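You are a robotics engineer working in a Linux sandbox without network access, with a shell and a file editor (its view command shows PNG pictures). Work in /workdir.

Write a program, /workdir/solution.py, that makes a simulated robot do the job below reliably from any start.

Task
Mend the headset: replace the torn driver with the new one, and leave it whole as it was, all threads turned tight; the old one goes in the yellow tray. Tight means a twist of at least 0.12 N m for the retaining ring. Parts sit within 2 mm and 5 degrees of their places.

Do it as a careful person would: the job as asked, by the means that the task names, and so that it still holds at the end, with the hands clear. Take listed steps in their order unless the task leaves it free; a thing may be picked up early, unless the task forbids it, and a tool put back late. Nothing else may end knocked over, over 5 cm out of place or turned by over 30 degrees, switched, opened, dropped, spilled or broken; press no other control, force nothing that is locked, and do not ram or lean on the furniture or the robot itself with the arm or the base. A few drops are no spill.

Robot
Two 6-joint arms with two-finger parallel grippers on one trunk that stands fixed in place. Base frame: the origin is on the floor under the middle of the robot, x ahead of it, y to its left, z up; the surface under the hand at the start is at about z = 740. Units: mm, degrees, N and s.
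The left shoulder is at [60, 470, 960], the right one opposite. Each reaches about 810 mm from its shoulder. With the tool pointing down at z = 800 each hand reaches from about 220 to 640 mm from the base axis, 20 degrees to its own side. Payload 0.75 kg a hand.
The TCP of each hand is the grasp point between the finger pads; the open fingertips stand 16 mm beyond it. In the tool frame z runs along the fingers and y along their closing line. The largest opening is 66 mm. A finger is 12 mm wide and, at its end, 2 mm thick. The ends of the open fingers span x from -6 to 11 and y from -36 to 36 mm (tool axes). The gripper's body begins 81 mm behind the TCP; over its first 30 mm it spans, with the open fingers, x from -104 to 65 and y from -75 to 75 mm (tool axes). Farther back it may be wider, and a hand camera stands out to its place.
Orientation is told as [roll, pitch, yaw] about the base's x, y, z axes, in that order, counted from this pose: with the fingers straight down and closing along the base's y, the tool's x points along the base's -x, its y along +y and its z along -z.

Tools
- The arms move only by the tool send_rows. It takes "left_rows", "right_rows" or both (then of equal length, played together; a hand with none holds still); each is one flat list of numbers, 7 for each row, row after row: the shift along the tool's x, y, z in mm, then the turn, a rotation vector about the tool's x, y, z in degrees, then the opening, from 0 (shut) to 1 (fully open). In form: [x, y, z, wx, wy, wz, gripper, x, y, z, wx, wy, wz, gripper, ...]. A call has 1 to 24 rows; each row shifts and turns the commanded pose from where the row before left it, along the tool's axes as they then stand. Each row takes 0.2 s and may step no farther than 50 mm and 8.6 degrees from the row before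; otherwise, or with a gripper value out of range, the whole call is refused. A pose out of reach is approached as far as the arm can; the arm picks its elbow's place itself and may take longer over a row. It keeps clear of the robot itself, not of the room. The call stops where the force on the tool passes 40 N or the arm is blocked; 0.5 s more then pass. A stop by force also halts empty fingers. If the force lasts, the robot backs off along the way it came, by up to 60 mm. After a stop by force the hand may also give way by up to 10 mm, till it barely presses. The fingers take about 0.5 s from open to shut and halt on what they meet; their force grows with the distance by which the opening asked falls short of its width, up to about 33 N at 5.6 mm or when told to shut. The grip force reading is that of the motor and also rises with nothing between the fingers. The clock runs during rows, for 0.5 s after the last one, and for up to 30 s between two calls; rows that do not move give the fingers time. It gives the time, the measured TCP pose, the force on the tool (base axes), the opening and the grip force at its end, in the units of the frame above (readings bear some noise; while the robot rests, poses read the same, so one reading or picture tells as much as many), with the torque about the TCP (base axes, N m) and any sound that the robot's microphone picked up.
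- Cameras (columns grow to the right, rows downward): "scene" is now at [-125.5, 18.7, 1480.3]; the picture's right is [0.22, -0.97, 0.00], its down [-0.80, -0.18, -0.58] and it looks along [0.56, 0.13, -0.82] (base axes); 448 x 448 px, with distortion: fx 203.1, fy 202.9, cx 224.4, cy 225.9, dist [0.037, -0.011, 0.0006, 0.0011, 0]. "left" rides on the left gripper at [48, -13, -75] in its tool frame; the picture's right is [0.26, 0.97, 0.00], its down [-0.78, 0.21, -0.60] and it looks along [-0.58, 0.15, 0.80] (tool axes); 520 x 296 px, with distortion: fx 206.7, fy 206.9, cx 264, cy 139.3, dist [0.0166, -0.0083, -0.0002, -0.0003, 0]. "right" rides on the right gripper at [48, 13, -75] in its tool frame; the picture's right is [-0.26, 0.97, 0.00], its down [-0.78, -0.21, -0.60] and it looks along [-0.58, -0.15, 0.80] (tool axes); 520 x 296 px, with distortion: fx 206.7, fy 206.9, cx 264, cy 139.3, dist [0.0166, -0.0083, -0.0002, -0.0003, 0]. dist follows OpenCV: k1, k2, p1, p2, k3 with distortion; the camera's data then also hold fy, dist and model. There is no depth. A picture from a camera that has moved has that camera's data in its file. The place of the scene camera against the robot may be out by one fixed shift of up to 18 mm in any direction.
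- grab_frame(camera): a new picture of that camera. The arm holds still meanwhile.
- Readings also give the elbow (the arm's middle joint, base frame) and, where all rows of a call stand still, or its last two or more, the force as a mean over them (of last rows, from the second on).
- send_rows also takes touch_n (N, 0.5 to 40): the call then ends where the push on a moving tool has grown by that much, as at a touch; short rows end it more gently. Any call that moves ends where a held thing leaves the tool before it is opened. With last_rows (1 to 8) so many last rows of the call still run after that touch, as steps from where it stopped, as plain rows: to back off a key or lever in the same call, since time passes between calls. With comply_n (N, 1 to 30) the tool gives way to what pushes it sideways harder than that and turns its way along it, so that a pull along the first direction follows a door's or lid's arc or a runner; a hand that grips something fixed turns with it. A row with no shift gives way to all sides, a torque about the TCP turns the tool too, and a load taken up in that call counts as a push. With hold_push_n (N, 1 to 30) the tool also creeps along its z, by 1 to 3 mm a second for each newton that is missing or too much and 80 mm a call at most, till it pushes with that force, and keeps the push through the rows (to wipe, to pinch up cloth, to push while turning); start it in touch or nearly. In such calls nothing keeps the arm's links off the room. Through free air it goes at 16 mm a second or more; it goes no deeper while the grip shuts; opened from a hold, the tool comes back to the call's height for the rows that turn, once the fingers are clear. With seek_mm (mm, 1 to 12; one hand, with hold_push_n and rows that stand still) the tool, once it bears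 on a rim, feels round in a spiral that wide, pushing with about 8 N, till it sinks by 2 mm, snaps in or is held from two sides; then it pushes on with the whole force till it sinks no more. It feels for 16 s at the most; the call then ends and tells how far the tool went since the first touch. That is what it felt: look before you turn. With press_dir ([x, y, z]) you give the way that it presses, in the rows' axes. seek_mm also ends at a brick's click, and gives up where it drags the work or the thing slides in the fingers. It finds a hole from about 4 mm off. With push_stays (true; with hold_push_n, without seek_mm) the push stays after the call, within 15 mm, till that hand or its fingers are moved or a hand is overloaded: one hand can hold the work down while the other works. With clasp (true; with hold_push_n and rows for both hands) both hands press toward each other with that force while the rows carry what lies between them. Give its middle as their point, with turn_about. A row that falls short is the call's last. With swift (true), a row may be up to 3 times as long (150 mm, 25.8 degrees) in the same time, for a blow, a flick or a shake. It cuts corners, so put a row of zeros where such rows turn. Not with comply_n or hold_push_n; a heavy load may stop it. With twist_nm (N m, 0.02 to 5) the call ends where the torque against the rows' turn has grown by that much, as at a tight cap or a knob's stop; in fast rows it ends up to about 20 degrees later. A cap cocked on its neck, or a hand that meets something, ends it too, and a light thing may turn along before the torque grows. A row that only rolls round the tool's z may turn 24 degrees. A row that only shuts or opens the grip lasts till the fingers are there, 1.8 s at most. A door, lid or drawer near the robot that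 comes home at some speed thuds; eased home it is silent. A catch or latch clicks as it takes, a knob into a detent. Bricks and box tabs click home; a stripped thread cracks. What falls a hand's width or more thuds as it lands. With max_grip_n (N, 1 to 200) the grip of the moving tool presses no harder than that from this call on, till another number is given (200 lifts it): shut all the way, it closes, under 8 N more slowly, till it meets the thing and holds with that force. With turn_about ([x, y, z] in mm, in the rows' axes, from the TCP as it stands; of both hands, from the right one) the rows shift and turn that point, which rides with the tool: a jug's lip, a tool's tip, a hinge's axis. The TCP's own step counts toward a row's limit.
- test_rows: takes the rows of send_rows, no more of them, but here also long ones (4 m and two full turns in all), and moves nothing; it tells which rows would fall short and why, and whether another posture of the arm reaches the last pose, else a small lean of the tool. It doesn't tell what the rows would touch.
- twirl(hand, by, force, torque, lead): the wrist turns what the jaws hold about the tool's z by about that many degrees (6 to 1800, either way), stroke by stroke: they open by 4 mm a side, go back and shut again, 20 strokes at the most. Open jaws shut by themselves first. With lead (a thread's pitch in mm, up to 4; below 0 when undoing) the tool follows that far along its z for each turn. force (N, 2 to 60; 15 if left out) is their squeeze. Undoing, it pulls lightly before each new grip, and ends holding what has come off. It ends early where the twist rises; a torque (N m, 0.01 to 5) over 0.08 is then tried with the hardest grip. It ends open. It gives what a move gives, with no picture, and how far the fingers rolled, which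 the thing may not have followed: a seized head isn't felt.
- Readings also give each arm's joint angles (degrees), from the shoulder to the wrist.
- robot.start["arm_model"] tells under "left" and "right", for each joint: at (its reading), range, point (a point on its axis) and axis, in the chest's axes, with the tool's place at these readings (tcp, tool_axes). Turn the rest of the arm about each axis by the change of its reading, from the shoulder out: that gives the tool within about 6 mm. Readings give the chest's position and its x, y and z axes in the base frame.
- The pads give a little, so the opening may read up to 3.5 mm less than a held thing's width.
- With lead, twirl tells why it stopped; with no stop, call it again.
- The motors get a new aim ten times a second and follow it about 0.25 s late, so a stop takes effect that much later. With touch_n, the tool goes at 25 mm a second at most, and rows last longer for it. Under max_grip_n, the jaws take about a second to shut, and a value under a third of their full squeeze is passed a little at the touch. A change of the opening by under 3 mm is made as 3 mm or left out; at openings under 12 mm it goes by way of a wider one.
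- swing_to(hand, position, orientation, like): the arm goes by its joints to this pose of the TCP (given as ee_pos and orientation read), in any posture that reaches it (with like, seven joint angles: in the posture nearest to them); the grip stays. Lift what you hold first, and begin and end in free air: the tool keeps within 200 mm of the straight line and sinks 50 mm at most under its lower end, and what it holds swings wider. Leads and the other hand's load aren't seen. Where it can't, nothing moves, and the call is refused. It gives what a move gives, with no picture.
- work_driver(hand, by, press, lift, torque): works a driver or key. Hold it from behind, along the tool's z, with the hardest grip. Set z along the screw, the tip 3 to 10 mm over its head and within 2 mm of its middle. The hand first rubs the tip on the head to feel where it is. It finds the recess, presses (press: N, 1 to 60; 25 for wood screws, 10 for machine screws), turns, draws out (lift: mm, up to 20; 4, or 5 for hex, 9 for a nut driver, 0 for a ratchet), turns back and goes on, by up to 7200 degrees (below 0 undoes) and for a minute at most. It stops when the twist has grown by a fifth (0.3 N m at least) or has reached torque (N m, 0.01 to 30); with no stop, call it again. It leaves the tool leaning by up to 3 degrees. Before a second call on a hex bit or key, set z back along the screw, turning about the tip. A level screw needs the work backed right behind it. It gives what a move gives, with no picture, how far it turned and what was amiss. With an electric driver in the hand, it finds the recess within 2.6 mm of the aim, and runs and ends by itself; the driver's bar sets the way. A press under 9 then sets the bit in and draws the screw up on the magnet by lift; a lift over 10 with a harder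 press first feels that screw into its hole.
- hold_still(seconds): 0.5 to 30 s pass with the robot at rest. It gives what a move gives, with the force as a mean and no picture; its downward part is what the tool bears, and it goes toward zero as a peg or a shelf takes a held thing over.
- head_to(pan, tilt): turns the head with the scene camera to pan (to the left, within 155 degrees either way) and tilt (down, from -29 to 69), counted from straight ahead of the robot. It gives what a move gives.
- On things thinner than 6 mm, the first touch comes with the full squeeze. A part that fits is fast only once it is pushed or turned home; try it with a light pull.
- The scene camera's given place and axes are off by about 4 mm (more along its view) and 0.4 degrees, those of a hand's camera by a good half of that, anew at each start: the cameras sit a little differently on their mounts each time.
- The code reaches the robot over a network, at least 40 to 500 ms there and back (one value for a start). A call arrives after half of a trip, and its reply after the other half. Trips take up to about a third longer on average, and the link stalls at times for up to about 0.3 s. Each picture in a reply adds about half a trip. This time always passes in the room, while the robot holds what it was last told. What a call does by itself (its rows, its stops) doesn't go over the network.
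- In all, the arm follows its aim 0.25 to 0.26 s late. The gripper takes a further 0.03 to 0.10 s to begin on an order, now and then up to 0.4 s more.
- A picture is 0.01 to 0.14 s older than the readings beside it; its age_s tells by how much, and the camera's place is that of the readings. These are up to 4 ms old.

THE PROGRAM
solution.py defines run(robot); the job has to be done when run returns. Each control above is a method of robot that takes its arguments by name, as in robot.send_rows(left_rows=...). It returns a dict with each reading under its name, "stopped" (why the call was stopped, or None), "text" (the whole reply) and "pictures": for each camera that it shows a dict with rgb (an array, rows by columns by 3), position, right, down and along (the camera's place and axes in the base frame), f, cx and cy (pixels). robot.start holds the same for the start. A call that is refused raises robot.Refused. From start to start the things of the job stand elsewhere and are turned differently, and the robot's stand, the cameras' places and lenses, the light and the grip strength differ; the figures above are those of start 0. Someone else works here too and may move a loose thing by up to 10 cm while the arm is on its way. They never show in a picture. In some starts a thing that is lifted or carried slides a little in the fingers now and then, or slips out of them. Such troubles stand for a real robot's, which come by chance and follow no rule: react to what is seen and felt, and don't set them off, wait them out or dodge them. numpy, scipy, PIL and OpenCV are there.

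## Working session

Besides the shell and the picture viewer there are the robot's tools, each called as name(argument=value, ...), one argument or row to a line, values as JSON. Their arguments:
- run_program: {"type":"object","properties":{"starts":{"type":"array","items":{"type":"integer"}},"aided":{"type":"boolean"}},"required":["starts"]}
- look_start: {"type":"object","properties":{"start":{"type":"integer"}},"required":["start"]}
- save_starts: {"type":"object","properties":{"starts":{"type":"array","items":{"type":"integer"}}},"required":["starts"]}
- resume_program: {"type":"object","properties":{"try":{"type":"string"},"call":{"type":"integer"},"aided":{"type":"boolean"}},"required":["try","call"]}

Start 0 reads:
t: 0.0
left_ee_pos: [345.3, 236.8, 1033.4]
left_orientation: [0.7, 0.9, -0.1]
left_wrist_force: [0.4, -0.2, -0.3]
left_torque: [0.0, 0.02, 0.0]
left_finger_gap: 66.0
left_grip_force: 0.1
left_joint angles: [39.3, 2.7, 0.0, 91.9, 0.0, 86.6, 39.1]
left_elbow: [117.1, 424.0, 1256.9]
right_ee_pos: [336.8, -103.7, 993.8]
right_orientation: [-1.0, 0.9, 0.2]
right_wrist_force: [0.6, 0.0, 0.1]
right_torque: [-0.03, -0.02, 0.0]
right_finger_gap: 66.0
right_grip_force: 0.1
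right_joint angles: [52.9, 21.4, 0.0, 73.3, 0.1, 86.7, 52.6]
right_elbow: [158.9, -338.9, 1217.8]
chest position: [-0.2, -0.1, 960.1]
chest axes: [[1.0, 0.0, 0.0], [0.0, 1.0, 0.0], [0.0, 0.0, 1.0]]
head pan, tilt: [13.0, 54.7]
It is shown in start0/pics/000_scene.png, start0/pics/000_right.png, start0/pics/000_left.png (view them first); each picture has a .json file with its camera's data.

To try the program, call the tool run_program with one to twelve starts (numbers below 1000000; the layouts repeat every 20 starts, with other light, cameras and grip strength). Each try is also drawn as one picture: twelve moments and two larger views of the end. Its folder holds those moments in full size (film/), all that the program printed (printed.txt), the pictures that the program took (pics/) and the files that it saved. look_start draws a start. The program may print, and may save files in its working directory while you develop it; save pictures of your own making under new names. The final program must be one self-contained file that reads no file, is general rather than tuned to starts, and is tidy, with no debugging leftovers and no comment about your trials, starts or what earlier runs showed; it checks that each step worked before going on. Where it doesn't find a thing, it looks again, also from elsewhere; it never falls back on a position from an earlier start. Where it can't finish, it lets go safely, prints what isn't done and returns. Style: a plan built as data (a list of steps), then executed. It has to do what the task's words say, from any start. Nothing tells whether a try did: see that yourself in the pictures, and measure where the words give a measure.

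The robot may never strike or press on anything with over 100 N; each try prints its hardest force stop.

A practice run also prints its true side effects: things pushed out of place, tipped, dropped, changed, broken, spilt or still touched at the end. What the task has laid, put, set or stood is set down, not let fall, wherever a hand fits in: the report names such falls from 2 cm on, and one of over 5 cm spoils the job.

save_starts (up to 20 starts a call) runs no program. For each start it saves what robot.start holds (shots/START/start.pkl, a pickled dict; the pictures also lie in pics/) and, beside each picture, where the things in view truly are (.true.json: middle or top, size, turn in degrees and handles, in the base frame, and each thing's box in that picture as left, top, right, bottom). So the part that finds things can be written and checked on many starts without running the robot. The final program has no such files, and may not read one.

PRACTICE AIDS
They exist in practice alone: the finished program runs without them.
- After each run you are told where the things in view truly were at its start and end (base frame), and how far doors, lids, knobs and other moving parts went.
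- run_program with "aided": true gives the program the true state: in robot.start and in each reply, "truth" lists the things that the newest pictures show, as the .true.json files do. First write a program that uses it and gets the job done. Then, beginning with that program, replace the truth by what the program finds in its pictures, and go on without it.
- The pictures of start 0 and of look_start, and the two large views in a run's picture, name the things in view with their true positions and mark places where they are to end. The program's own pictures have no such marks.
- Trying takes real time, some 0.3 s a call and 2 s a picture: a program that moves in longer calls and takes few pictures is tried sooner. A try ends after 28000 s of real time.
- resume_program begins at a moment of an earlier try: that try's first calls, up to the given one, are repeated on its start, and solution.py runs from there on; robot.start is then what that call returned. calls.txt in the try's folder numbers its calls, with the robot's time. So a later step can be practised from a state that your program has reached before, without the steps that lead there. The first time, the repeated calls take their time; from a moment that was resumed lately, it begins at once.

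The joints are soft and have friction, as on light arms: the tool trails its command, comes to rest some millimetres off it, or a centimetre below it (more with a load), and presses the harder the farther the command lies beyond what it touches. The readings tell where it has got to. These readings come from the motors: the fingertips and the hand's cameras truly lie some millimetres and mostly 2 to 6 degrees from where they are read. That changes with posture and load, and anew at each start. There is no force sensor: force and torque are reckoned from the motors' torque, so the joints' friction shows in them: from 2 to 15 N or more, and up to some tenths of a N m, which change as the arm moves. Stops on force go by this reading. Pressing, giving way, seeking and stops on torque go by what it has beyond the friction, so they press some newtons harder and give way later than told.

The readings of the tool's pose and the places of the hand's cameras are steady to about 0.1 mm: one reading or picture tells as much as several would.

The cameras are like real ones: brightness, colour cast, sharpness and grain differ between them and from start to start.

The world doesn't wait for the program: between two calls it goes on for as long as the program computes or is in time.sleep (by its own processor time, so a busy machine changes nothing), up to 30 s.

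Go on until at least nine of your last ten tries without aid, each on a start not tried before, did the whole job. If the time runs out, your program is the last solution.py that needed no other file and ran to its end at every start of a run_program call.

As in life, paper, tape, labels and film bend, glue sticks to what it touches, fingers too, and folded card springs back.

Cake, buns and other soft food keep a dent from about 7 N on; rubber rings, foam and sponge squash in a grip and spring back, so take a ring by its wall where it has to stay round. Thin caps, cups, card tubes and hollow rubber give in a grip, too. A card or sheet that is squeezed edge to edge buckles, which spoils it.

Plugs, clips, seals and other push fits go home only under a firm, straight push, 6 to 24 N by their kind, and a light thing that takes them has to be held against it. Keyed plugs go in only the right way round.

```bash
cd /workdir; ls -laR . | head -50; cat start0/pics/*.json; nproc; free -g; python3 -V
```

```text
.:
total 16
drwxr-xr-x  4 agent agent 4096 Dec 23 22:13 .
drwxr-xr-x 22 root  root  4096 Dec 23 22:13 ..
drwxr-xr-x  2 agent agent 4096 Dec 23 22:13 pics
drwxr-xr-x  3 agent agent 4096 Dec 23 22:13 start0

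./pics:
total 8
drwxr-xr-x 2 agent agent 4096 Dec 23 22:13 .
drwxr-xr-x 4 agent agent 4096 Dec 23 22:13 ..

./start0:
total 12
drwxr-xr-x 3 agent agent 4096 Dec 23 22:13 .
drwxr-xr-x 4 agent agent 4096 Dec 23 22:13 ..
drwxr-xr-x 2 agent agent 4096 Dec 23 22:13 pics

./start0/pics:
total 732
drwxr-xr-x 2 agent agent   4096 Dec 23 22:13 .
drwxr-xr-x 3 agent agent   4096 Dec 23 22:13 ..
-rw-r--r-- 1 agent agent    275 Jan  1  1970 000_left.json
-rw-r--r-- 1 agent agent 226096 Jan  1  1970 000_left.png
-rw-r--r-- 1 agent agent    277 Jan  1  1970 000_right.json
-rw-r--r-- 1 agent agent 238944 Jan  1  1970 000_right.png
-rw-r--r-- 1 agent agent    271 Jan  1  1970 000_scene.json
-rw-r--r-- 1 agent agent 256979 Jan  1  1970 000_scene.png
{"position": [297.8, 223.5, 1109.5], "right": [-0.2558, 0.9666, 0.0166], "down": [0.785, 0.1976, 0.5871], "along": [0.5642, 0.1632, -0.8094], "f": 206.7, "cx": 264.0, "cy": 139.3, "fy": 206.9, "dist": [0.0166, -0.0083, -0.0002, -0.0003, 0], "model": "radial", "age_s": 0.022}{"position": [289.8, -89.2, 1069.4], "right": [0.251, 0.9678, -0.0197], "down": [0.7856, -0.1918, 0.5883], "along": [0.5656, -0.1632, -0.8084], "f": 206.7, "cx": 264.0, "cy": 139.3, "fy": 206.9, "dist": [0.0166, -0.0083, -0.0002, -0.0003, 0], "model": "radial", "age_s": 0.028}{"position": [-125.5, 18.7, 1480.3], "right": [0.2246, -0.9745, 0.0], "down": [-0.795, -0.1832, -0.5783], "along": [0.5636, 0.1299, -0.8158], "f": 203.1, "cx": 224.4, "cy": 225.9, "fy": 202.9, "dist": [0.037, -0.011, 0.0006, 0.0011, 0], "model": "radial", "age_s": 0.041}2
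               total        used        free      shared  buff/cache   available
Mem:               3           0           3           0           0           3
Swap:              0           0           0
Python 3.13.15
```

View /workdir/start0/pics/000_scene.png

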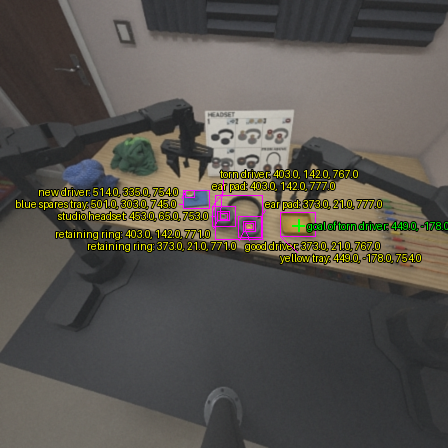

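View /workdir/start0/pics/000_right.png

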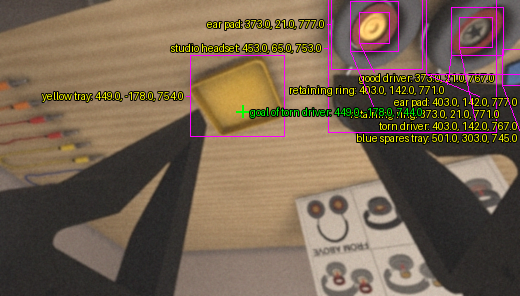

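View /workdir/start0/pics/000_left.png

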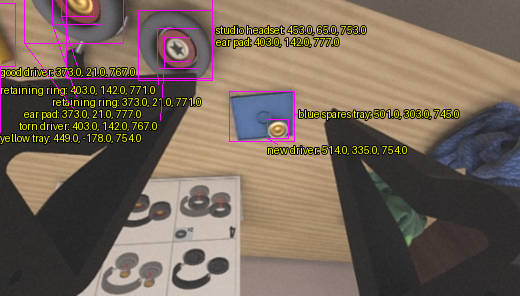

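save_starts(
  starts=[0,1,2,3,4,5,6,7,8,9,10,11,12,13,14,15,16,17,18,19],
)

```text
shots/0: start.pkl, pics/000_scene.true.json, pics/000_right.true.json, pics/000_left.true.json
shots/1: start.pkl, pics/000_scene.true.json, pics/000_right.true.json, pics/000_left.true.json
shots/2: start.pkl, pics/000_scene.true.json, pics/000_right.true.json, pics/000_left.true.json
shots/3: start.pkl, pics/000_scene.true.json, pics/000_right.true.json, pics/000_left.true.json
shots/4: start.pkl, pics/000_scene.true.json, pics/000_right.true.json, pics/000_left.true.json
shots/5: start.pkl, pics/000_scene.true.json, pics/000_right.true.json, pics/000_left.true.json
shots/6: start.pkl, pics/000_scene.true.json, pics/000_right.true.json, pics/000_left.true.json
shots/7: start.pkl, pics/000_scene.true.json, pics/000_right.true.json, pics/000_left.true.json
shots/8: start.pkl, pics/000_scene.true.json, pics/000_right.true.json, pics/000_left.true.json
shots/9: start.pkl, pics/000_scene.true.json, pics/000_right.true.json, pics/000_left.true.json
shots/10: start.pkl, pics/000_scene.true.json, pics/000_right.true.json, pics/000_left.true.json
shots/11: start.pkl, pics/000_scene.true.json, pics/000_right.true.json, pics/000_left.true.json
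shots/12: start.pkl, pics/000_scene.true.json, pics/000_right.true.json, pics/000_left.true.json
shots/13: start.pkl, pics/000_scene.true.json, pics/000_right.true.json, pics/000_left.true.json
shots/14: start.pkl, pics/000_scene.true.json, pics/000_right.true.json, pics/000_left.true.json
shots/15: start.pkl, pics/000_scene.true.json, pics/000_right.true.json, pics/000_left.true.json
shots/16: start.pkl, pics/000_scene.true.json, pics/000_right.true.json, pics/000_left.true.json
shots/17: start.pkl, pics/000_scene.true.json, pics/000_right.true.json, pics/000_left.true.json
shots/18: start.pkl, pics/000_scene.true.json, pics/000_right.true.json, pics/000_left.true.json
shots/19: start.pkl, pics/000_scene.true.json, pics/000_right.true.json, pics/000_left.true.json
```

```bash
cd /workdir; ls -R shots/0; cat shots/0/pics/000_scene.true.json; echo; python3 -c "
import pickle
s=pickle.load(open('shots/0/start.pkl','rb'))
for k,v in s.items():
    if k=='pictures':
        for c,p in v.items(): print(c,{a:(b if a!='rgb' else b.shape) for a,b in p.items()})
    else: print(k,v)
"
```

```text
shots/0:
pics
start.pkl

shots/0/pics:
000_left.json
000_left.png
000_left.true.json
000_right.json
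000_right.png
000_right.true.json
000_scene.json
000_scene.png
000_scene.true.json
{"time_s": 0.0, "things": [{"name": "studio headset", "centre": [453.0, 65.0, 753.0], "size": [225.0, 222.0, 26.0], "yaw": -104.0, "tilt": 0, "foot_top_z": [740.0, 767.0], "box": [215, 195, 262, 239]}, {"name": "new driver", "centre": [514.0, 335.0, 754.0], "size": [40.0, 40.0, 16.0], "yaw": 156.0, "tilt": 0, "foot_top_z": [746.0, 762.0], "box": [185, 190, 194, 197]}, {"name": "good driver", "centre": [373.0, 21.0, 767.0], "size": [40.0, 40.0, 16.0], "yaw": -104.0, "tilt": 0, "foot_top_z": [758.0, 775.0], "box": [245, 223, 253, 229]}, {"name": "retaining ring", "centre": [403.0, 142.0, 771.0], "size": [52.0, 52.0, 14.0], "yaw": -104.0, "tilt": 0, "foot_top_z": [765.0, 778.0], "box": [217, 211, 229, 220]}, {"name": "ear pad", "centre": [403.0, 142.0, 777.0], "size": [98.0, 98.0, 26.0], "yaw": -104.0, "tilt": 0, "foot_top_z": [764.0, 790.0], "box": [212, 206, 235, 226]}, {"name": "retaining ring", "centre": [373.0, 21.0, 771.0], "size": [52.0, 52.0, 14.0], "yaw": -104.0, "tilt": 0, "foot_top_z": [765.0, 778.0], "box": [243, 221, 255, 231]}, {"name": "ear pad", "centre": [373.0, 21.0, 777.0], "size": [98.0, 98.0, 26.0], "yaw": -104.0, "tilt": 0, "foot_top_z": [764.0, 790.0], "box": [238, 216, 261, 237]}, {"name": "torn driver", "centre": [403.0, 142.0, 767.0], "size": [40.0, 40.0, 16.0], "yaw": -104.0, "tilt": 0, "foot_top_z": [758.0, 775.0], "box": [220, 213, 227, 219]}, {"name": "scrap", "top": [449.0, -178.0, 744.0], "size": [124.0, 104.0], "yaw": -80.0}, {"name": "yellow tray", "centre": [449.0, -178.0, 754.0], "size": [130.0, 110.0, 28.0], "yaw": -80.0, "tilt": 0, "foot_top_z": [740.0, 768.0], "box": [280, 212, 315, 236]}, {"name": "blue spares tray", "centre": [501.0, 303.0, 745.0], "size":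 [120.0, 100.0, 11.0], "yaw": -71.0, "tilt": 0, "foot_top_z": [740.0, 751.0], "box": [183, 190, 209, 208]}]}
stopped None
text t: 0.0
left_ee_pos: [345.3, 236.8, 1033.4]
left_orientation: [0.7, 0.9, -0.1]
left_wrist_force: [0.4, -0.2, -0.3]
left_torque: [0.0, 0.02, 0.0]
left_finger_gap: 66.0
left_grip_force: 0.1
left_joint angles: [39.3, 2.7, 0.0, 91.9, 0.0, 86.6, 39.1]
left_elbow: [117.1, 424.0, 1256.9]
right_ee_pos: [336.8, -103.7, 993.8]
right_orientation: [-1.0, 0.9, 0.2]
right_wrist_force: [0.6, 0.0, 0.1]
right_torque: [-0.03, -0.02, 0.0]
right_finger_gap: 66.0
right_grip_force: 0.1
right_joint angles: [52.9, 21.4, 0.0, 73.3, 0.1, 86.7, 52.6]
right_elbow: [158.9, -338.9, 1217.8]
chest position: [-0.2, -0.1, 960.1]
chest axes: [[1.0, 0.0, 0.0], [0.0, 1.0, 0.0], [0.0, 0.0, 1.0]]
head pan, tilt: [13.0, 54.7]
t 0.0
left_ee_pos [345.3, 236.8, 1033.4]
left_orientation [0.7, 0.9, -0.1]
left_wrist_force [0.4, -0.2, -0.3]
left_torque [0.0, 0.02, 0.0]
left_finger_gap 66.0
left_grip_force 0.1
left_joint angles [39.3, 2.7, 0.0, 91.9, 0.0, 86.6, 39.1]
left_elbow [117.1, 424.0, 1256.9]
right_ee_pos [336.8, -103.7, 993.8]
right_orientation [-1.0, 0.9, 0.2]
right_wrist_force [0.6, 0.0, 0.1]
right_torque [-0.03, -0.02, 0.0]
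right_finger_gap 66.0
right_grip_force 0.1
right_joint angles [52.9, 21.4, 0.0, 73.3, 0.1, 86.7, 52.6]
right_elbow [158.9, -338.9, 1217.8]
chest position [-0.2, -0.1, 960.1]
chest axes [[1.0, 0.0, 0.0], [0.0, 1.0, 0.0], [0.0, 0.0, 1.0]]
head pan, tilt [13.0, 54.7]
scene {'position': array([-125.5,   18.7, 1480.3]), 'right': array([ 0.2246, -0.9745,  0.    ]), 'down': array([-0.795 , -0.1832, -0.5783]), 'along': array([ 0.5636,  0.1299, -0.8158]), 'f': 203.1, 'cx': 224.4, 'cy': 225.9, 'fy': 202.9, 'dist': array([ 0.037 , -0.011 ,  0.0006,  0.0011,  0.    ]), 'model': 'radial', 'age_s': 0.041, 'rgb': (448, 448, 3)}
right {'position': array([ 289.8,  -89.2, 1069.4]), 'right': array([ 0.251 ,  0.9678, -0.0197]), 'down': array([ 0.7856, -0.1918,  0.5883]), 'along': array([ 0.5656, -0.1632, -0.8084]), 'f': 206.7, 'cx': 264.0, 'cy': 139.3, 'fy': 206.9, 'dist': array([ 0.0166, -0.0083, -0.0002, -0.0003,  0.    ]), 'model': 'radial', 'age_s': 0.028, 'rgb': (296, 520, 3)}
left {'position': array([ 297.8,  223.5, 1109.5]), 'right': array([-0.2558,  0.9666,  0.0166]), 'down': array([0.785 , 0.1976, 0.5871]), 'along': array([ 0.5642,  0.1632, -0.8094]), 'f': 206.7, 'cx': 264.0, 'cy': 139.3, 'fy': 206.9, 'dist': array([ 0.0166, -0.0083, -0.0002, -0.0003,  0.    ]), 'model': 'radial', 'age_s': 0.022, 'rgb': (296, 520, 3)}
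arm_model {'left': {'at': [39.28, 2.66, 0.0, 91.9, 0.02, 86.63, 39.15], 'range': [[-175.0, 175.0], [-104.0, 70.0], [0.0, 0.0], [2.0, 178.0], [-175.0, 175.0], [-105.0, 126.0], [-175.0, 175.0]], 'point': [[60.0, 470.0, -48.0], [60.0, 470.0, 0.0], [60.0, 470.0, 0.0], [116.8, 423.5, 296.9], [271.1, 297.3, 281.0], [348.3, 234.2, 273.1], [346.6, 235.5, 168.4]], 'axis': [[0.0, 0.0, -1.0], [0.6332, 0.774, 0.0], [0.0, 0.0, 0.0], [0.6332, 0.774, 0.0], [-0.7716, 0.6312, 0.0794], [0.6332, 0.774, -0.0003], [0.0163, -0.0129, 0.9998]], 'slides': [False, False, False, False, False, False, False], 'tcp': [345.1, 236.8, 73.4], 'tool_axes': [[-0.9999, 0.0015, 0.0155], [0.0017, 0.9999, 0.0129], [-0.0155, 0.0129, -0.9998]]}, 'right': {'at': [52.89, 21.37, 0.0, 73.25, 0.14, 86.68, 52.64], 'range': [[-175.0, 175.0], [-104.0, 70.0], [0.0, 0.0], [2.0, 178.0], [-175.0, 175.0], [-105.0, 126.0], [-175.0, 175.0]], 'point': [[60.0, -470.0, -48.1], [60.0, -470.0, 0.0], [60.0, -470.0, 0.0], [159.4, -338.6, 257.7], [279.7, -179.6, 241.6], [339.8, -100.1, 233.5], [338.2, -101.9, 128.8]], 'axis': [[0.0, 0.0, 1.0], [-0.7975, 0.6033, 0.0], [0.0, 0.0, 0.0], [-0.7975, 0.6033, 0.0], [0.6013, 0.7949, -0.0806], [-0.7974, 0.6035, 0.0024], [-0.0157, -0.0167, -0.9997]], 'slides': [False, False, False, False, False, False, False], 'tcp': [336.8, -103.5, 33.8], 'tool_axes': [[-0.9999, -0.0033, 0.0149], [-0.0036, 0.9999, -0.0166], [-0.0149, -0.0167, -0.9998]]}}
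```

```bash
cd /workdir; mkdir -p v; cat > up.py <<'E'
import sys
from PIL import Image
def up(src,box,s,dst,rot=0):
    im=Image.open(src).convert('RGB')
    if box: im=im.crop(box)
    im=im.resize((int(im.width*s),int(im.height*s)),Image.BICUBIC)
    if rot: im=im.rotate(rot,expand=True)
    im.save(dst)
if __name__=='__main__':
    a=sys.argv
    up(a[1],tuple(map(int,a[2].split(','))) if a[2]!='-' else None,float(a[3]),a[4],int(a[5]) if len(a)>5 else 0)
E
python3 up.py shots/0/pics/000_scene.png 170,100,330,250 6 v/a.png
python3 - <<'E'
import json,pickle
for i in range(20):
    s=pickle.load(open(f'/workdir/shots/{i}/start.pkl','rb'))
    t=json.load(open(f'/workdir/shots/{i}/pics/000_scene.true.json'))['things']
    print(i,s['left_ee_pos'],s['right_ee_pos'],s['head pan, tilt'],s['chest position'],s['pictures']['scene']['position'])
    for x in t:
        print('    ',x['name'],x.get('centre',x.get('top')),x['size'],x['yaw'],x.get('foot_top_z'))
E
```

```text
0 [345.3, 236.8, 1033.4] [336.8, -103.7, 993.8] [13.0, 54.7] [-0.2, -0.1, 960.1] [-125.5   18.7 1480.3]
     studio headset [453.0, 65.0, 753.0] [225.0, 222.0, 26.0] -104.0 [740.0, 767.0]
     new driver [514.0, 335.0, 754.0] [40.0, 40.0, 16.0] 156.0 [746.0, 762.0]
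     good driver [373.0, 21.0, 767.0] [40.0, 40.0, 16.0] -104.0 [758.0, 775.0]
     retaining ring [403.0, 142.0, 771.0] [52.0, 52.0, 14.0] -104.0 [765.0, 778.0]
     ear pad [403.0, 142.0, 777.0] [98.0, 98.0, 26.0] -104.0 [764.0, 790.0]
     retaining ring [373.0, 21.0, 771.0] [52.0, 52.0, 14.0] -104.0 [765.0, 778.0]
     ear pad [373.0, 21.0, 777.0] [98.0, 98.0, 26.0] -104.0 [764.0, 790.0]
     torn driver [403.0, 142.0, 767.0] [40.0, 40.0, 16.0] -104.0 [758.0, 775.0]
     scrap [449.0, -178.0, 744.0] [124.0, 104.0] -80.0 None
     yellow tray [449.0, -178.0, 754.0] [130.0, 110.0, 28.0] -80.0 [740.0, 768.0]
     blue spares tray [501.0, 303.0, 745.0] [120.0, 100.0, 11.0] -71.0 [740.0, 751.0]
1 [347.1, 63.0, 1002.3] [305.4, -178.6, 1062.1] [-4.4, 49.3] [-0.0, -0.0, 960.2] [-117.2   -7.  1488.4]
     studio headset [506.0, -45.0, 753.0] [225.0, 222.0, 26.0] -98.0 [740.0, 767.0]
     new driver [469.0, 218.0, 754.0] [40.0, 40.0, 16.0] -112.0 [746.0, 762.0]
     good driver [431.0, -98.0, 767.0] [40.0, 40.0, 16.0] -98.0 [758.0, 775.0]
     retaining ring [448.0, 25.0, 771.0] [52.0, 52.0, 14.0] -98.0 [765.0, 778.0]
     ear pad [448.0, 25.0, 777.0] [98.0, 98.0, 26.0] -98.0 [764.0, 790.0]
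     retaining ring [431.0, -98.0, 771.0] [52.0, 52.0, 14.0] -98.0 [765.0, 778.0]
     ear pad [431.0, -98.0, 777.0] [98.0, 98.0, 26.0] -98.0 [764.0, 790.0]
     torn driver [448.0, 25.0, 767.0] [40.0, 40.0, 16.0] -98.0 [758.0, 775.0]
     scrap [523.0, -299.0, 744.0] [124.0, 104.0] -110.0 None
     blue spares tray [469.0, 218.0, 745.0] [120.0, 100.0, 11.0] -112.0 [740.0, 751.0]
     yellow tray [523.0, -299.0, 754.0] [130.0, 110.0, 28.0] -110.0 [740.0, 768.0]
2 [380.2, 172.0, 982.3] [335.0, -109.6, 996.5] [1.9, 63.5] [-0.0, -0.0, 960.0] [-135.9    2.3 1468.4]
     studio headset [395.0, 36.0, 753.0] [225.0, 222.0, 26.0] -90.0 [740.0, 767.0]
     new driver [352.0, 286.0, 754.0] [40.0, 40.0, 16.0] 146.0 [746.0, 762.0]
     good driver [328.0, -26.0, 767.0] [40.0, 40.0, 16.0] -90.0 [758.0, 775.0]
     retaining ring [328.0, 98.0, 771.0] [52.0, 52.0, 14.0] -90.0 [765.0, 778.0]
     ear pad [328.0, 98.0, 777.0] [98.0, 98.0, 26.0] -90.0 [764.0, 790.0]
     retaining ring [328.0, -26.0, 771.0] [52.0, 52.0, 14.0] -90.0 [765.0, 778.0]
     ear pad [328.0, -26.0, 777.0] [98.0, 98.0, 26.0] -90.0 [764.0, 790.0]
     torn driver [328.0, 98.0, 767.0] [40.0, 40.0, 16.0] -90.0 [758.0, 775.0]
     scrap [351.0, -171.0, 744.0] [124.0, 104.0] -80.0 None
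     yellow tray [351.0, -171.0, 754.0] [130.0, 110.0, 28.0] -80.0 [740.0, 768.0]
     blue spares tray [326.0, 324.0, 745.0] [120.0, 100.0, 11.0] -78.0 [740.0, 751.0]
     headset leaflet [674.0, 117.0, 873.0] [420.0, 193.0, 265.0] -100.0 [740.0, 1005.0]
3 [332.7, 119.3, 1012.3] [330.7, -123.7, 1015.4] [7.8, 50.9] [-0.0, 0.1, 960.1] [-119.6   11.9 1486. ]
     studio headset [413.0, 36.0, 753.0] [225.0, 222.0, 26.0] -94.0 [740.0, 767.0]
     new driver [424.0, 265.0, 754.0] [40.0, 40.0, 16.0] -78.0 [746.0, 762.0]
     good driver [342.0, -21.0, 767.0] [40.0, 40.0, 16.0] -94.0 [758.0, 775.0]
     retaining ring [350.0, 102.0, 771.0] [52.0, 52.0, 14.0] -94.0 [765.0, 778.0]
     ear pad [350.0, 102.0, 777.0] [98.0, 98.0, 26.0] -94.0 [764.0, 790.0]
     retaining ring [342.0, -21.0, 771.0] [52.0, 52.0, 14.0] -94.0 [765.0, 778.0]
     ear pad [342.0, -21.0, 777.0] [98.0, 98.0, 26.0] -94.0 [764.0, 790.0]
     torn driver [350.0, 102.0, 767.0] [40.0, 40.0, 16.0] -94.0 [758.0, 775.0]
     scrap [392.0, -200.0, 744.0] [124.0, 104.0] -97.0 None
     yellow tray [392.0, -200.0, 754.0] [130.0, 110.0, 28.0] -97.0 [740.0, 768.0]
     blue spares tray [424.0, 265.0, 745.0] [120.0, 100.0, 11.0] -78.0 [740.0, 751.0]
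     headset leaflet [734.0, 50.0, 873.0] [420.0, 193.0, 265.0] -77.0 [740.0, 1005.0]
4 [284.8, 52.7, 1084.4] [415.9, -270.4, 1028.9] [3.7, 63.8] [0.1, -0.0, 960.0] [-136.4    4.6 1468. ]
     studio headset [414.0, -24.0, 753.0] [225.0, 222.0, 26.0] -96.0 [740.0, 767.0]
     new driver [430.0, 236.0, 754.0] [40.0, 40.0, 16.0] 58.0 [746.0, 762.0]
     good driver [341.0, -79.0, 767.0] [40.0, 40.0, 16.0] -96.0 [758.0, 775.0]
     retaining ring [353.0, 44.0, 771.0] [52.0, 52.0, 14.0] -96.0 [765.0, 778.0]
     ear pad [353.0, 44.0, 777.0] [98.0, 98.0, 26.0] -96.0 [764.0, 790.0]
     retaining ring [341.0, -79.0, 771.0] [52.0, 52.0, 14.0] -96.0 [765.0, 778.0]
     ear pad [341.0, -79.0, 777.0] [98.0, 98.0, 26.0] -96.0 [764.0, 790.0]
     torn driver [353.0, 44.0, 767.0] [40.0, 40.0, 16.0] -96.0 [758.0, 775.0]
     scrap [476.0, -252.0, 744.0] [124.0, 104.0] -115.0 None
     yellow tray [476.0, -252.0, 754.0] [130.0, 110.0, 28.0] -115.0 [740.0, 768.0]
     headset leaflet [705.0, -60.0, 873.0] [420.0, 193.0, 265.0] -84.0 [740.0, 1005.0]
     blue spares tray [465.0, 226.0, 745.0] [120.0, 100.0, 11.0] -119.0 [740.0, 751.0]
5 [320.3, 149.1, 1034.7] [280.7, -66.7, 1051.2] [6.9, 51.5] [-0.0, -0.1, 960.0] [-120.    10.5 1485.2]
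     studio headset [409.0, 80.0, 753.0] [225.0, 222.0, 26.0] -79.0 [740.0, 767.0]
     new driver [447.0, 275.0, 754.0] [40.0, 40.0, 16.0] -62.0 [746.0, 762.0]
     good driver [355.0, 7.0, 767.0] [40.0, 40.0, 16.0] -79.0 [758.0, 775.0]
     retaining ring [332.0, 129.0, 771.0] [52.0, 52.0, 14.0] -79.0 [765.0, 778.0]
     ear pad [332.0, 129.0, 777.0] [98.0, 98.0, 26.0] -79.0 [764.0, 790.0]
     retaining ring [355.0, 7.0, 771.0] [52.0, 52.0, 14.0] -79.0 [765.0, 778.0]
     ear pad [355.0, 7.0, 777.0] [98.0, 98.0, 26.0] -79.0 [764.0, 790.0]
     torn driver [332.0, 129.0, 767.0] [40.0, 40.0, 16.0] -79.0 [758.0, 775.0]
     scrap [441.0, -148.0, 744.0] [124.0, 104.0] -91.0 None
     yellow tray [441.0, -148.0, 754.0] [130.0, 110.0, 28.0] -91.0 [740.0, 768.0]
     blue spares tray [465.0, 301.0, 745.0] [120.0, 100.0, 11.0] -110.0 [740.0, 751.0]
     headset leaflet [708.0, 86.0, 873.0] [420.0, 193.0, 265.0] -73.0 [740.0, 1005.0]
6 [375.7, 346.4, 1052.9] [346.6, -58.8, 1008.7] [6.7, 51.3] [0.0, 0.1, 959.9] [-119.7   10.2 1485.5]
     studio headset [456.0, 142.0, 753.0] [225.0, 222.0, 26.0] -99.0 [740.0, 767.0]
     new driver [475.0, 327.0, 754.0] [40.0, 40.0, 16.0] -148.0 [746.0, 762.0]
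     good driver [380.0, 91.0, 767.0] [40.0, 40.0, 16.0] -99.0 [758.0, 775.0]
     retaining ring [400.0, 214.0, 771.0] [52.0, 52.0, 14.0] -99.0 [765.0, 778.0]
     ear pad [400.0, 214.0, 777.0] [98.0, 98.0, 26.0] -99.0 [764.0, 790.0]
     retaining ring [380.0, 91.0, 771.0] [52.0, 52.0, 14.0] -99.0 [765.0, 778.0]
     ear pad [380.0, 91.0, 777.0] [98.0, 98.0, 26.0] -99.0 [764.0, 790.0]
     torn driver [400.0, 214.0, 767.0] [40.0, 40.0, 16.0] -99.0 [758.0, 775.0]
     scrap [489.0, -134.0, 744.0] [124.0, 104.0] -81.0 None
     yellow tray [489.0, -134.0, 754.0] [130.0, 110.0, 28.0] -81.0 [740.0, 768.0]
     blue spares tray [501.0, 366.0, 745.0] [120.0, 100.0, 11.0] -81.0 [740.0, 751.0]
7 [313.0, 166.1, 1064.3] [377.8, -175.9, 981.5] [-6.1, 57.5] [0.0, 0.0, 959.9] [-127.6   -8.4 1476.3]
     studio headset [505.0, 54.0, 753.0] [225.0, 222.0, 26.0] -103.0 [740.0, 767.0]
     new driver [471.0, 306.0, 754.0] [40.0, 40.0, 16.0] 7.0 [746.0, 762.0]
     good driver [426.0, 9.0, 767.0] [40.0, 40.0, 16.0] -103.0 [758.0, 775.0]
     retaining ring [454.0, 130.0, 771.0] [52.0, 52.0, 14.0] -103.0 [765.0, 778.0]
     ear pad [454.0, 130.0, 777.0] [98.0, 98.0, 26.0] -103.0 [764.0, 790.0]
     retaining ring [426.0, 9.0, 771.0] [52.0, 52.0, 14.0] -103.0 [765.0, 778.0]
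     ear pad [426.0, 9.0, 777.0] [98.0, 98.0, 26.0] -103.0 [764.0, 790.0]
     torn driver [454.0, 130.0, 767.0] [40.0, 40.0, 16.0] -103.0 [758.0, 775.0]
     scrap [502.0, -183.0, 744.0] [124.0, 104.0] -67.0 None
     yellow tray [502.0, -183.0, 754.0] [130.0, 110.0, 28.0] -67.0 [740.0, 768.0]
     blue spares tray [446.0, 296.0, 745.0] [120.0, 100.0, 11.0] -96.0 [740.0, 751.0]
8 [344.4, 237.3, 1070.3] [282.1, -57.1, 1080.8] [-0.1, 46.7] [-0.1, -0.1, 959.9] [-1.1390e+02 -1.0000e-01  1.4928e+03]
     studio headset [425.0, 92.0, 753.0] [225.0, 222.0, 26.0] -88.0 [740.0, 767.0]
     new driver [442.0, 292.0, 754.0] [40.0, 40.0, 16.0] -37.0 [746.0, 762.0]
     good driver [360.0, 29.0, 767.0] [40.0, 40.0, 16.0] -88.0 [758.0, 775.0]
     retaining ring [356.0, 153.0, 771.0] [52.0, 52.0, 14.0] -88.0 [765.0, 778.0]
     ear pad [356.0, 153.0, 777.0] [98.0, 98.0, 26.0] -88.0 [764.0, 790.0]
     retaining ring [360.0, 29.0, 771.0] [52.0, 52.0, 14.0] -88.0 [765.0, 778.0]
     ear pad [360.0, 29.0, 777.0] [98.0, 98.0, 26.0] -88.0 [764.0, 790.0]
     torn driver [356.0, 153.0, 767.0] [40.0, 40.0, 16.0] -88.0 [758.0, 775.0]
     scrap [440.0, -179.0, 744.0] [124.0, 104.0] -83.0 None
     blue spares tray [412.0, 294.0, 745.0] [120.0, 100.0, 11.0] -100.0 [740.0, 751.0]
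     yellow tray [440.0, -179.0, 754.0] [130.0, 110.0, 28.0] -83.0 [740.0, 768.0]
9 [370.0, 193.6, 988.6] [319.9, -151.4, 1060.7] [0.2, 50.7] [-0.0, 0.1, 960.1] [-1.1840e+02  2.0000e-01  1.4864e+03]
     studio headset [383.0, 47.0, 753.0] [225.0, 222.0, 26.0] -94.0 [740.0, 767.0]
     new driver [326.0, 229.0, 754.0] [40.0, 40.0, 16.0] -174.0 [746.0, 762.0]
     good driver [313.0, -10.0, 767.0] [40.0, 40.0, 16.0] -94.0 [758.0, 775.0]
     retaining ring [320.0, 113.0, 771.0] [52.0, 52.0, 14.0] -94.0 [765.0, 778.0]
     ear pad [320.0, 113.0, 777.0] [98.0, 98.0, 26.0] -94.0 [764.0, 790.0]
     retaining ring [313.0, -10.0, 771.0] [52.0, 52.0, 14.0] -94.0 [765.0, 778.0]
     ear pad [313.0, -10.0, 777.0] [98.0, 98.0, 26.0] -94.0 [764.0, 790.0]
     torn driver [320.0, 113.0, 767.0] [40.0, 40.0, 16.0] -94.0 [758.0, 775.0]
     scrap [335.0, -222.0, 744.0] [124.0, 104.0] -92.0 None
     blue spares tray [294.0, 260.0, 745.0] [120.0, 100.0, 11.0] -96.0 [740.0, 751.0]
     yellow tray [335.0, -222.0, 754.0] [130.0, 110.0, 28.0] -92.0 [740.0, 768.0]
     headset leaflet [660.0, -20.0, 873.0] [420.0, 193.0, 265.0] -84.0 [740.0, 1005.0]
10 [324.2, 142.0, 1007.4] [272.3, -97.1, 1076.0] [8.9, 60.1] [0.0, 0.1, 959.9] [-131.8   11.8 1472.8]
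     studio headset [418.0, 27.0, 753.0] [225.0, 222.0, 26.0] -100.0 [740.0, 767.0]
     new driver [469.0, 289.0, 754.0] [40.0, 40.0, 16.0] 86.0 [746.0, 762.0]
     good driver [342.0, -23.0, 767.0] [40.0, 40.0, 16.0] -100.0 [758.0, 775.0]
     retaining ring [363.0, 100.0, 771.0] [52.0, 52.0, 14.0] -100.0 [765.0, 778.0]
     ear pad [363.0, 100.0, 777.0] [98.0, 98.0, 26.0] -100.0 [764.0, 790.0]
     retaining ring [342.0, -23.0, 771.0] [52.0, 52.0, 14.0] -100.0 [765.0, 778.0]
     ear pad [342.0, -23.0, 777.0] [98.0, 98.0, 26.0] -100.0 [764.0, 790.0]
     torn driver [363.0, 100.0, 767.0] [40.0, 40.0, 16.0] -100.0 [758.0, 775.0]
     scrap [396.0, -208.0, 744.0] [124.0, 104.0] -90.0 None
     blue spares tray [455.0, 266.0, 745.0] [120.0, 100.0, 11.0] -117.0 [740.0, 751.0]
     yellow tray [396.0, -208.0, 754.0] [130.0, 110.0, 28.0] -90.0 [740.0, 768.0]
     headset leaflet [690.0, 67.0, 873.0] [420.0, 193.0, 265.0] -81.0 [740.0, 1005.0]
11 [352.9, 225.5, 1070.1] [345.6, -67.4, 988.7] [10.9, 64.3] [0.1, 0.2, 959.9] [-138.4   13.2 1467.4]
     studio headset [389.0, 116.0, 753.0] [225.0, 222.0, 26.0] -80.0 [740.0, 767.0]
     new driver [449.0, 377.0, 754.0] [40.0, 40.0, 16.0] 78.0 [746.0, 762.0]
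     good driver [334.0, 43.0, 767.0] [40.0, 40.0, 16.0] -80.0 [758.0, 775.0]
     retaining ring [313.0, 166.0, 771.0] [52.0, 52.0, 14.0] -80.0 [765.0, 778.0]
     ear pad [313.0, 166.0, 777.0] [98.0, 98.0, 26.0] -80.0 [764.0, 790.0]
     retaining ring [334.0, 43.0, 771.0] [52.0, 52.0, 14.0] -80.0 [765.0, 778.0]
     ear pad [334.0, 43.0, 777.0] [98.0, 98.0, 26.0] -80.0 [764.0, 790.0]
     torn driver [313.0, 166.0, 767.0] [40.0, 40.0, 16.0] -80.0 [758.0, 775.0]
     scrap [428.0, -121.0, 744.0] [124.0, 104.0] -125.0 None
     yellow tray [428.0, -121.0, 754.0] [130.0, 110.0, 28.0] -125.0 [740.0, 768.0]
     blue spares tray [472.0, 348.0, 745.0] [120.0, 100.0, 11.0] -101.0 [740.0, 751.0]
12 [308.3, 174.3, 1067.5] [342.9, -77.9, 983.9] [-4.1, 40.7] [-0.0, -0.1, 960.0] [-108.1   -7.1 1502.8]
     studio headset [475.0, 87.0, 753.0] [225.0, 222.0, 26.0] -79.0 [740.0, 767.0]
     new driver [456.0, 345.0, 754.0] [40.0, 40.0, 16.0] 39.0 [746.0, 762.0]
     good driver [422.0, 14.0, 767.0] [40.0, 40.0, 16.0] -79.0 [758.0, 775.0]
     retaining ring [398.0, 135.0, 771.0] [52.0, 52.0, 14.0] -79.0 [765.0, 778.0]
     ear pad [398.0, 135.0, 777.0] [98.0, 98.0, 26.0] -79.0 [764.0, 790.0]
     retaining ring [422.0, 14.0, 771.0] [52.0, 52.0, 14.0] -79.0 [765.0, 778.0]
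     ear pad [422.0, 14.0, 777.0] [98.0, 98.0, 26.0] -79.0 [764.0, 790.0]
     torn driver [398.0, 135.0, 767.0] [40.0, 40.0, 16.0] -79.0 [758.0, 775.0]
     scrap [445.0, -167.0, 744.0] [124.0, 104.0] -121.0 None
     yellow tray [445.0, -167.0, 754.0] [130.0, 110.0, 28.0] -121.0 [740.0, 768.0]
     blue spares tray [477.0, 306.0, 745.0] [120.0, 100.0, 11.0] -86.0 [740.0, 751.0]
13 [383.9, 262.4, 978.4] [338.3, -100.4, 1030.2] [10.5, 58.1] [-0.0, -0.0, 960.0] [-129.4   14.3 1475.5]
     studio headset [426.0, 77.0, 753.0] [225.0, 222.0, 26.0] -84.0 [740.0, 767.0]
     new driver [481.0, 341.0, 754.0] [40.0, 40.0, 16.0] -178.0 [746.0, 762.0]
     good driver [365.0, 9.0, 767.0] [40.0, 40.0, 16.0] -84.0 [758.0, 775.0]
     retaining ring [353.0, 133.0, 771.0] [52.0, 52.0, 14.0] -84.0 [765.0, 778.0]
     ear pad [353.0, 133.0, 777.0] [98.0, 98.0, 26.0] -84.0 [764.0, 790.0]
     retaining ring [365.0, 9.0, 771.0] [52.0, 52.0, 14.0] -84.0 [765.0, 778.0]
     ear pad [365.0, 9.0, 777.0] [98.0, 98.0, 26.0] -84.0 [764.0, 790.0]
     torn driver [353.0, 133.0, 767.0] [40.0, 40.0, 16.0] -84.0 [758.0, 775.0]
     scrap [485.0, -167.0, 744.0] [124.0, 104.0] -95.0 None
     blue spares tray [512.0, 313.0, 745.0] [120.0, 100.0, 11.0] -75.0 [740.0, 751.0]
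     yellow tray [485.0, -167.0, 754.0] [130.0, 110.0, 28.0] -95.0 [740.0, 768.0]
14 [349.9, 412.2, 988.2] [349.0, -34.9, 953.6] [17.2, 48.3] [-0.0, -0.0, 960.0] [-119.7   27.  1490.1]
     studio headset [416.0, 179.0, 753.0] [225.0, 222.0, 26.0] -105.0 [740.0, 767.0]
     new driver [444.0, 393.0, 754.0] [40.0, 40.0, 16.0] -82.0 [746.0, 762.0]
     good driver [336.0, 136.0, 767.0] [40.0, 40.0, 16.0] -105.0 [758.0, 775.0]
     retaining ring [367.0, 256.0, 771.0] [52.0, 52.0, 14.0] -105.0 [765.0, 778.0]
     ear pad [367.0, 256.0, 777.0] [98.0, 98.0, 26.0] -105.0 [764.0, 790.0]
     retaining ring [336.0, 136.0, 771.0] [52.0, 52.0, 14.0] -105.0 [765.0, 778.0]
     ear pad [336.0, 136.0, 777.0] [98.0, 98.0, 26.0] -105.0 [764.0, 790.0]
     torn driver [367.0, 256.0, 767.0] [40.0, 40.0, 16.0] -105.0 [758.0, 775.0]
     scrap [475.0, -85.0, 744.0] [124.0, 104.0] -125.0 None
     yellow tray [475.0, -85.0, 754.0] [130.0, 110.0, 28.0] -125.0 [740.0, 768.0]
     blue spares tray [458.0, 427.0, 745.0] [120.0, 100.0, 11.0] -115.0 [740.0, 751.0]
     headset leaflet [723.0, 154.0, 873.0] [420.0, 193.0, 265.0] -87.0 [740.0, 1005.0]
15 [422.6, 354.8, 990.7] [345.6, -65.0, 980.9] [6.1, 55.9] [0.0, -0.0, 960.1] [-125.5    8.8 1478.7]
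     studio headset [412.0, 112.0, 753.0] [225.0, 222.0, 26.0] -105.0 [740.0, 767.0]
     new driver [445.0, 333.0, 754.0] [40.0, 40.0, 16.0] 5.0 [746.0, 762.0]
     good driver [331.0, 69.0, 767.0] [40.0, 40.0, 16.0] -105.0 [758.0, 775.0]
     retaining ring [363.0, 189.0, 771.0] [52.0, 52.0, 14.0] -105.0 [765.0, 778.0]
     ear pad [363.0, 189.0, 777.0] [98.0, 98.0, 26.0] -105.0 [764.0, 790.0]
     retaining ring [331.0, 69.0, 771.0] [52.0, 52.0, 14.0] -105.0 [765.0, 778.0]
     ear pad [331.0, 69.0, 777.0] [98.0, 98.0, 26.0] -105.0 [764.0, 790.0]
     torn driver [363.0, 189.0, 767.0] [40.0, 40.0, 16.0] -105.0 [758.0, 775.0]
     scrap [478.0, -130.0, 744.0] [124.0, 104.0] -75.0 None
     blue spares tray [430.0, 364.0, 745.0] [120.0, 100.0, 11.0] -56.0 [740.0, 751.0]
     yellow tray [478.0, -130.0, 754.0] [130.0, 110.0, 28.0] -75.0 [740.0, 768.0]
     headset leaflet [702.0, 104.0, 873.0] [420.0, 193.0, 265.0] -97.0 [740.0, 1005.0]
16 [437.3, 326.9, 1049.0] [335.8, -109.6, 1048.0] [8.3, 45.6] [0.0, -0.1, 960.0] [-113.7   13.6 1494.4]
     studio headset [420.0, 104.0, 753.0] [225.0, 222.0, 26.0] -78.0 [740.0, 767.0]
     new driver [411.0, 359.0, 754.0] [40.0, 40.0, 16.0] -172.0 [746.0, 762.0]
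     good driver [367.0, 29.0, 767.0] [40.0, 40.0, 16.0] -78.0 [758.0, 775.0]
     retaining ring [342.0, 151.0, 771.0] [52.0, 52.0, 14.0] -78.0 [765.0, 778.0]
     ear pad [342.0, 151.0, 777.0] [98.0, 98.0, 26.0] -78.0 [764.0, 790.0]
     retaining ring [367.0, 29.0, 771.0] [52.0, 52.0, 14.0] -78.0 [765.0, 778.0]
     ear pad [367.0, 29.0, 777.0] [98.0, 98.0, 26.0] -78.0 [764.0, 790.0]
     torn driver [342.0, 151.0, 767.0] [40.0, 40.0, 16.0] -78.0 [758.0, 775.0]
     scrap [478.0, -126.0, 744.0] [124.0, 104.0] -72.0 None
     blue spares tray [410.0, 390.0, 745.0] [120.0, 100.0, 11.0] -115.0 [740.0, 751.0]
     yellow tray [478.0, -126.0, 754.0] [130.0, 110.0, 28.0] -72.0 [740.0, 768.0]
     headset leaflet [758.0, 107.0, 873.0] [420.0, 193.0, 265.0] -107.0 [740.0, 1005.0]
17 [330.2, 126.6, 1016.8] [374.5, -183.6, 988.9] [2.4, 49.9] [0.1, -0.1, 960.0] [-117.5    3.7 1487.6]
     studio headset [440.0, 66.0, 753.0] [225.0, 222.0, 26.0] -78.0 [740.0, 767.0]
     new driver [511.0, 251.0, 754.0] [40.0, 40.0, 16.0] 169.0 [746.0, 762.0]
     good driver [387.0, -9.0, 767.0] [40.0, 40.0, 16.0] -78.0 [758.0, 775.0]
     retaining ring [361.0, 112.0, 771.0] [52.0, 52.0, 14.0] -78.0 [765.0, 778.0]
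     ear pad [361.0, 112.0, 777.0] [98.0, 98.0, 26.0] -78.0 [764.0, 790.0]
     retaining ring [387.0, -9.0, 771.0] [52.0, 52.0, 14.0] -78.0 [765.0, 778.0]
     ear pad [387.0, -9.0, 777.0] [98.0, 98.0, 26.0] -78.0 [764.0, 790.0]
     torn driver [361.0, 112.0, 767.0] [40.0, 40.0, 16.0] -78.0 [758.0, 775.0]
     scrap [522.0, -200.0, 744.0] [124.0, 104.0] -66.0 None
     yellow tray [522.0, -200.0, 754.0] [130.0, 110.0, 28.0] -66.0 [740.0, 768.0]
     blue spares tray [484.0, 286.0, 745.0] [120.0, 100.0, 11.0] -76.0 [740.0, 751.0]
18 [379.0, 321.4, 1032.2] [343.1, -79.1, 1007.3] [5.3, 59.0] [0.1, -0.0, 960.0] [-129.6    7.2 1474.3]
     studio headset [396.0, 124.0, 753.0] [225.0, 222.0, 26.0] -104.0 [740.0, 767.0]
     new driver [404.0, 320.0, 754.0] [40.0, 40.0, 16.0] 62.0 [746.0, 762.0]
     good driver [316.0, 79.0, 767.0] [40.0, 40.0, 16.0] -104.0 [758.0, 775.0]
     retaining ring [346.0, 200.0, 771.0] [52.0, 52.0, 14.0] -104.0 [765.0, 778.0]
     ear pad [346.0, 200.0, 777.0] [98.0, 98.0, 26.0] -104.0 [764.0, 790.0]
     retaining ring [316.0, 79.0, 771.0] [52.0, 52.0, 14.0] -104.0 [765.0, 778.0]
     ear pad [316.0, 79.0, 777.0] [98.0, 98.0, 26.0] -104.0 [764.0, 790.0]
     torn driver [346.0, 200.0, 767.0] [40.0, 40.0, 16.0] -104.0 [758.0, 775.0]
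     scrap [398.0, -133.0, 744.0] [124.0, 104.0] -123.0 None
     yellow tray [398.0, -133.0, 754.0] [130.0, 110.0, 28.0] -123.0 [740.0, 768.0]
     blue spares tray [400.0, 367.0, 745.0] [120.0, 100.0, 11.0] -104.0 [740.0, 751.0]
     headset leaflet [725.0, 133.0, 873.0] [420.0, 193.0, 265.0] -96.0 [740.0, 1005.0]
19 [260.1, 128.7, 1083.0] [338.2, -99.8, 981.6] [1.3, 63.4] [-0.0, 0.0, 959.9] [-135.7    1.6 1468.5]
     studio headset [404.0, 65.0, 753.0] [225.0, 222.0, 26.0] -99.0 [740.0, 767.0]
     new driver [350.0, 330.0, 754.0] [40.0, 40.0, 16.0] -53.0 [746.0, 762.0]
     good driver [329.0, 14.0, 767.0] [40.0, 40.0, 16.0] -99.0 [758.0, 775.0]
     retaining ring [347.0, 136.0, 771.0] [52.0, 52.0, 14.0] -99.0 [765.0, 778.0]
     ear pad [347.0, 136.0, 777.0] [98.0, 98.0, 26.0] -99.0 [764.0, 790.0]
     retaining ring [329.0, 14.0, 771.0] [52.0, 52.0, 14.0] -99.0 [765.0, 778.0]
     ear pad [329.0, 14.0, 777.0] [98.0, 98.0, 26.0] -99.0 [764.0, 790.0]
     torn driver [347.0, 136.0, 767.0] [40.0, 40.0, 16.0] -99.0 [758.0, 775.0]
     scrap [414.0, -169.0, 744.0] [124.0, 104.0] -75.0 None
     yellow tray [414.0, -169.0, 754.0] [130.0, 110.0, 28.0] -75.0 [740.0, 768.0]
     blue spares tray [374.0, 295.0, 745.0] [120.0, 100.0, 11.0] -81.0 [740.0, 751.0]
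     headset leaflet [657.0, 108.0, 873.0] [420.0, 193.0, 265.0] -87.0 [740.0, 1005.0]
```

View /workdir/v/a.png

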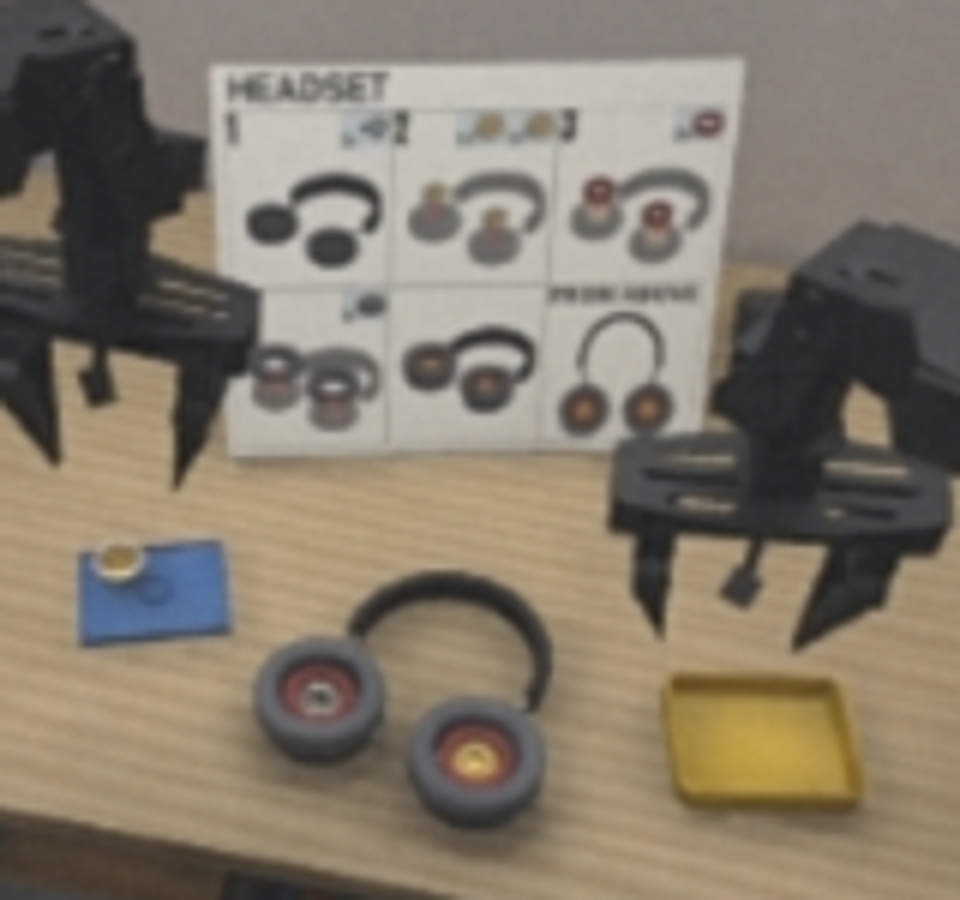

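```bash
cd /workdir; python3 - <<'E'
import pickle
from PIL import Image
W=Image.new('RGB',(5*400,4*360))
for i in range(20):
    s=pickle.load(open(f'/workdir/shots/{i}/start.pkl','rb'))
    im=Image.fromarray(s['pictures']['scene']['rgb']).crop((124,100,324,280)).resize((400,360),Image.BICUBIC)
    W.paste(im,((i%5)*400,(i//5)*360))
W.save('v/a.png')
W=Image.new('RGB',(4*520,5*296))
for i in range(20):
    s=pickle.load(open(f'/workdir/shots/{i}/start.pkl','rb'))
    im=Image.fromarray(s['pictures']['left']['rgb'])
    W.paste(im,((i%4)*520,(i//4)*296))
W.save('v/b.png')
E
```

```text
(no output)
```

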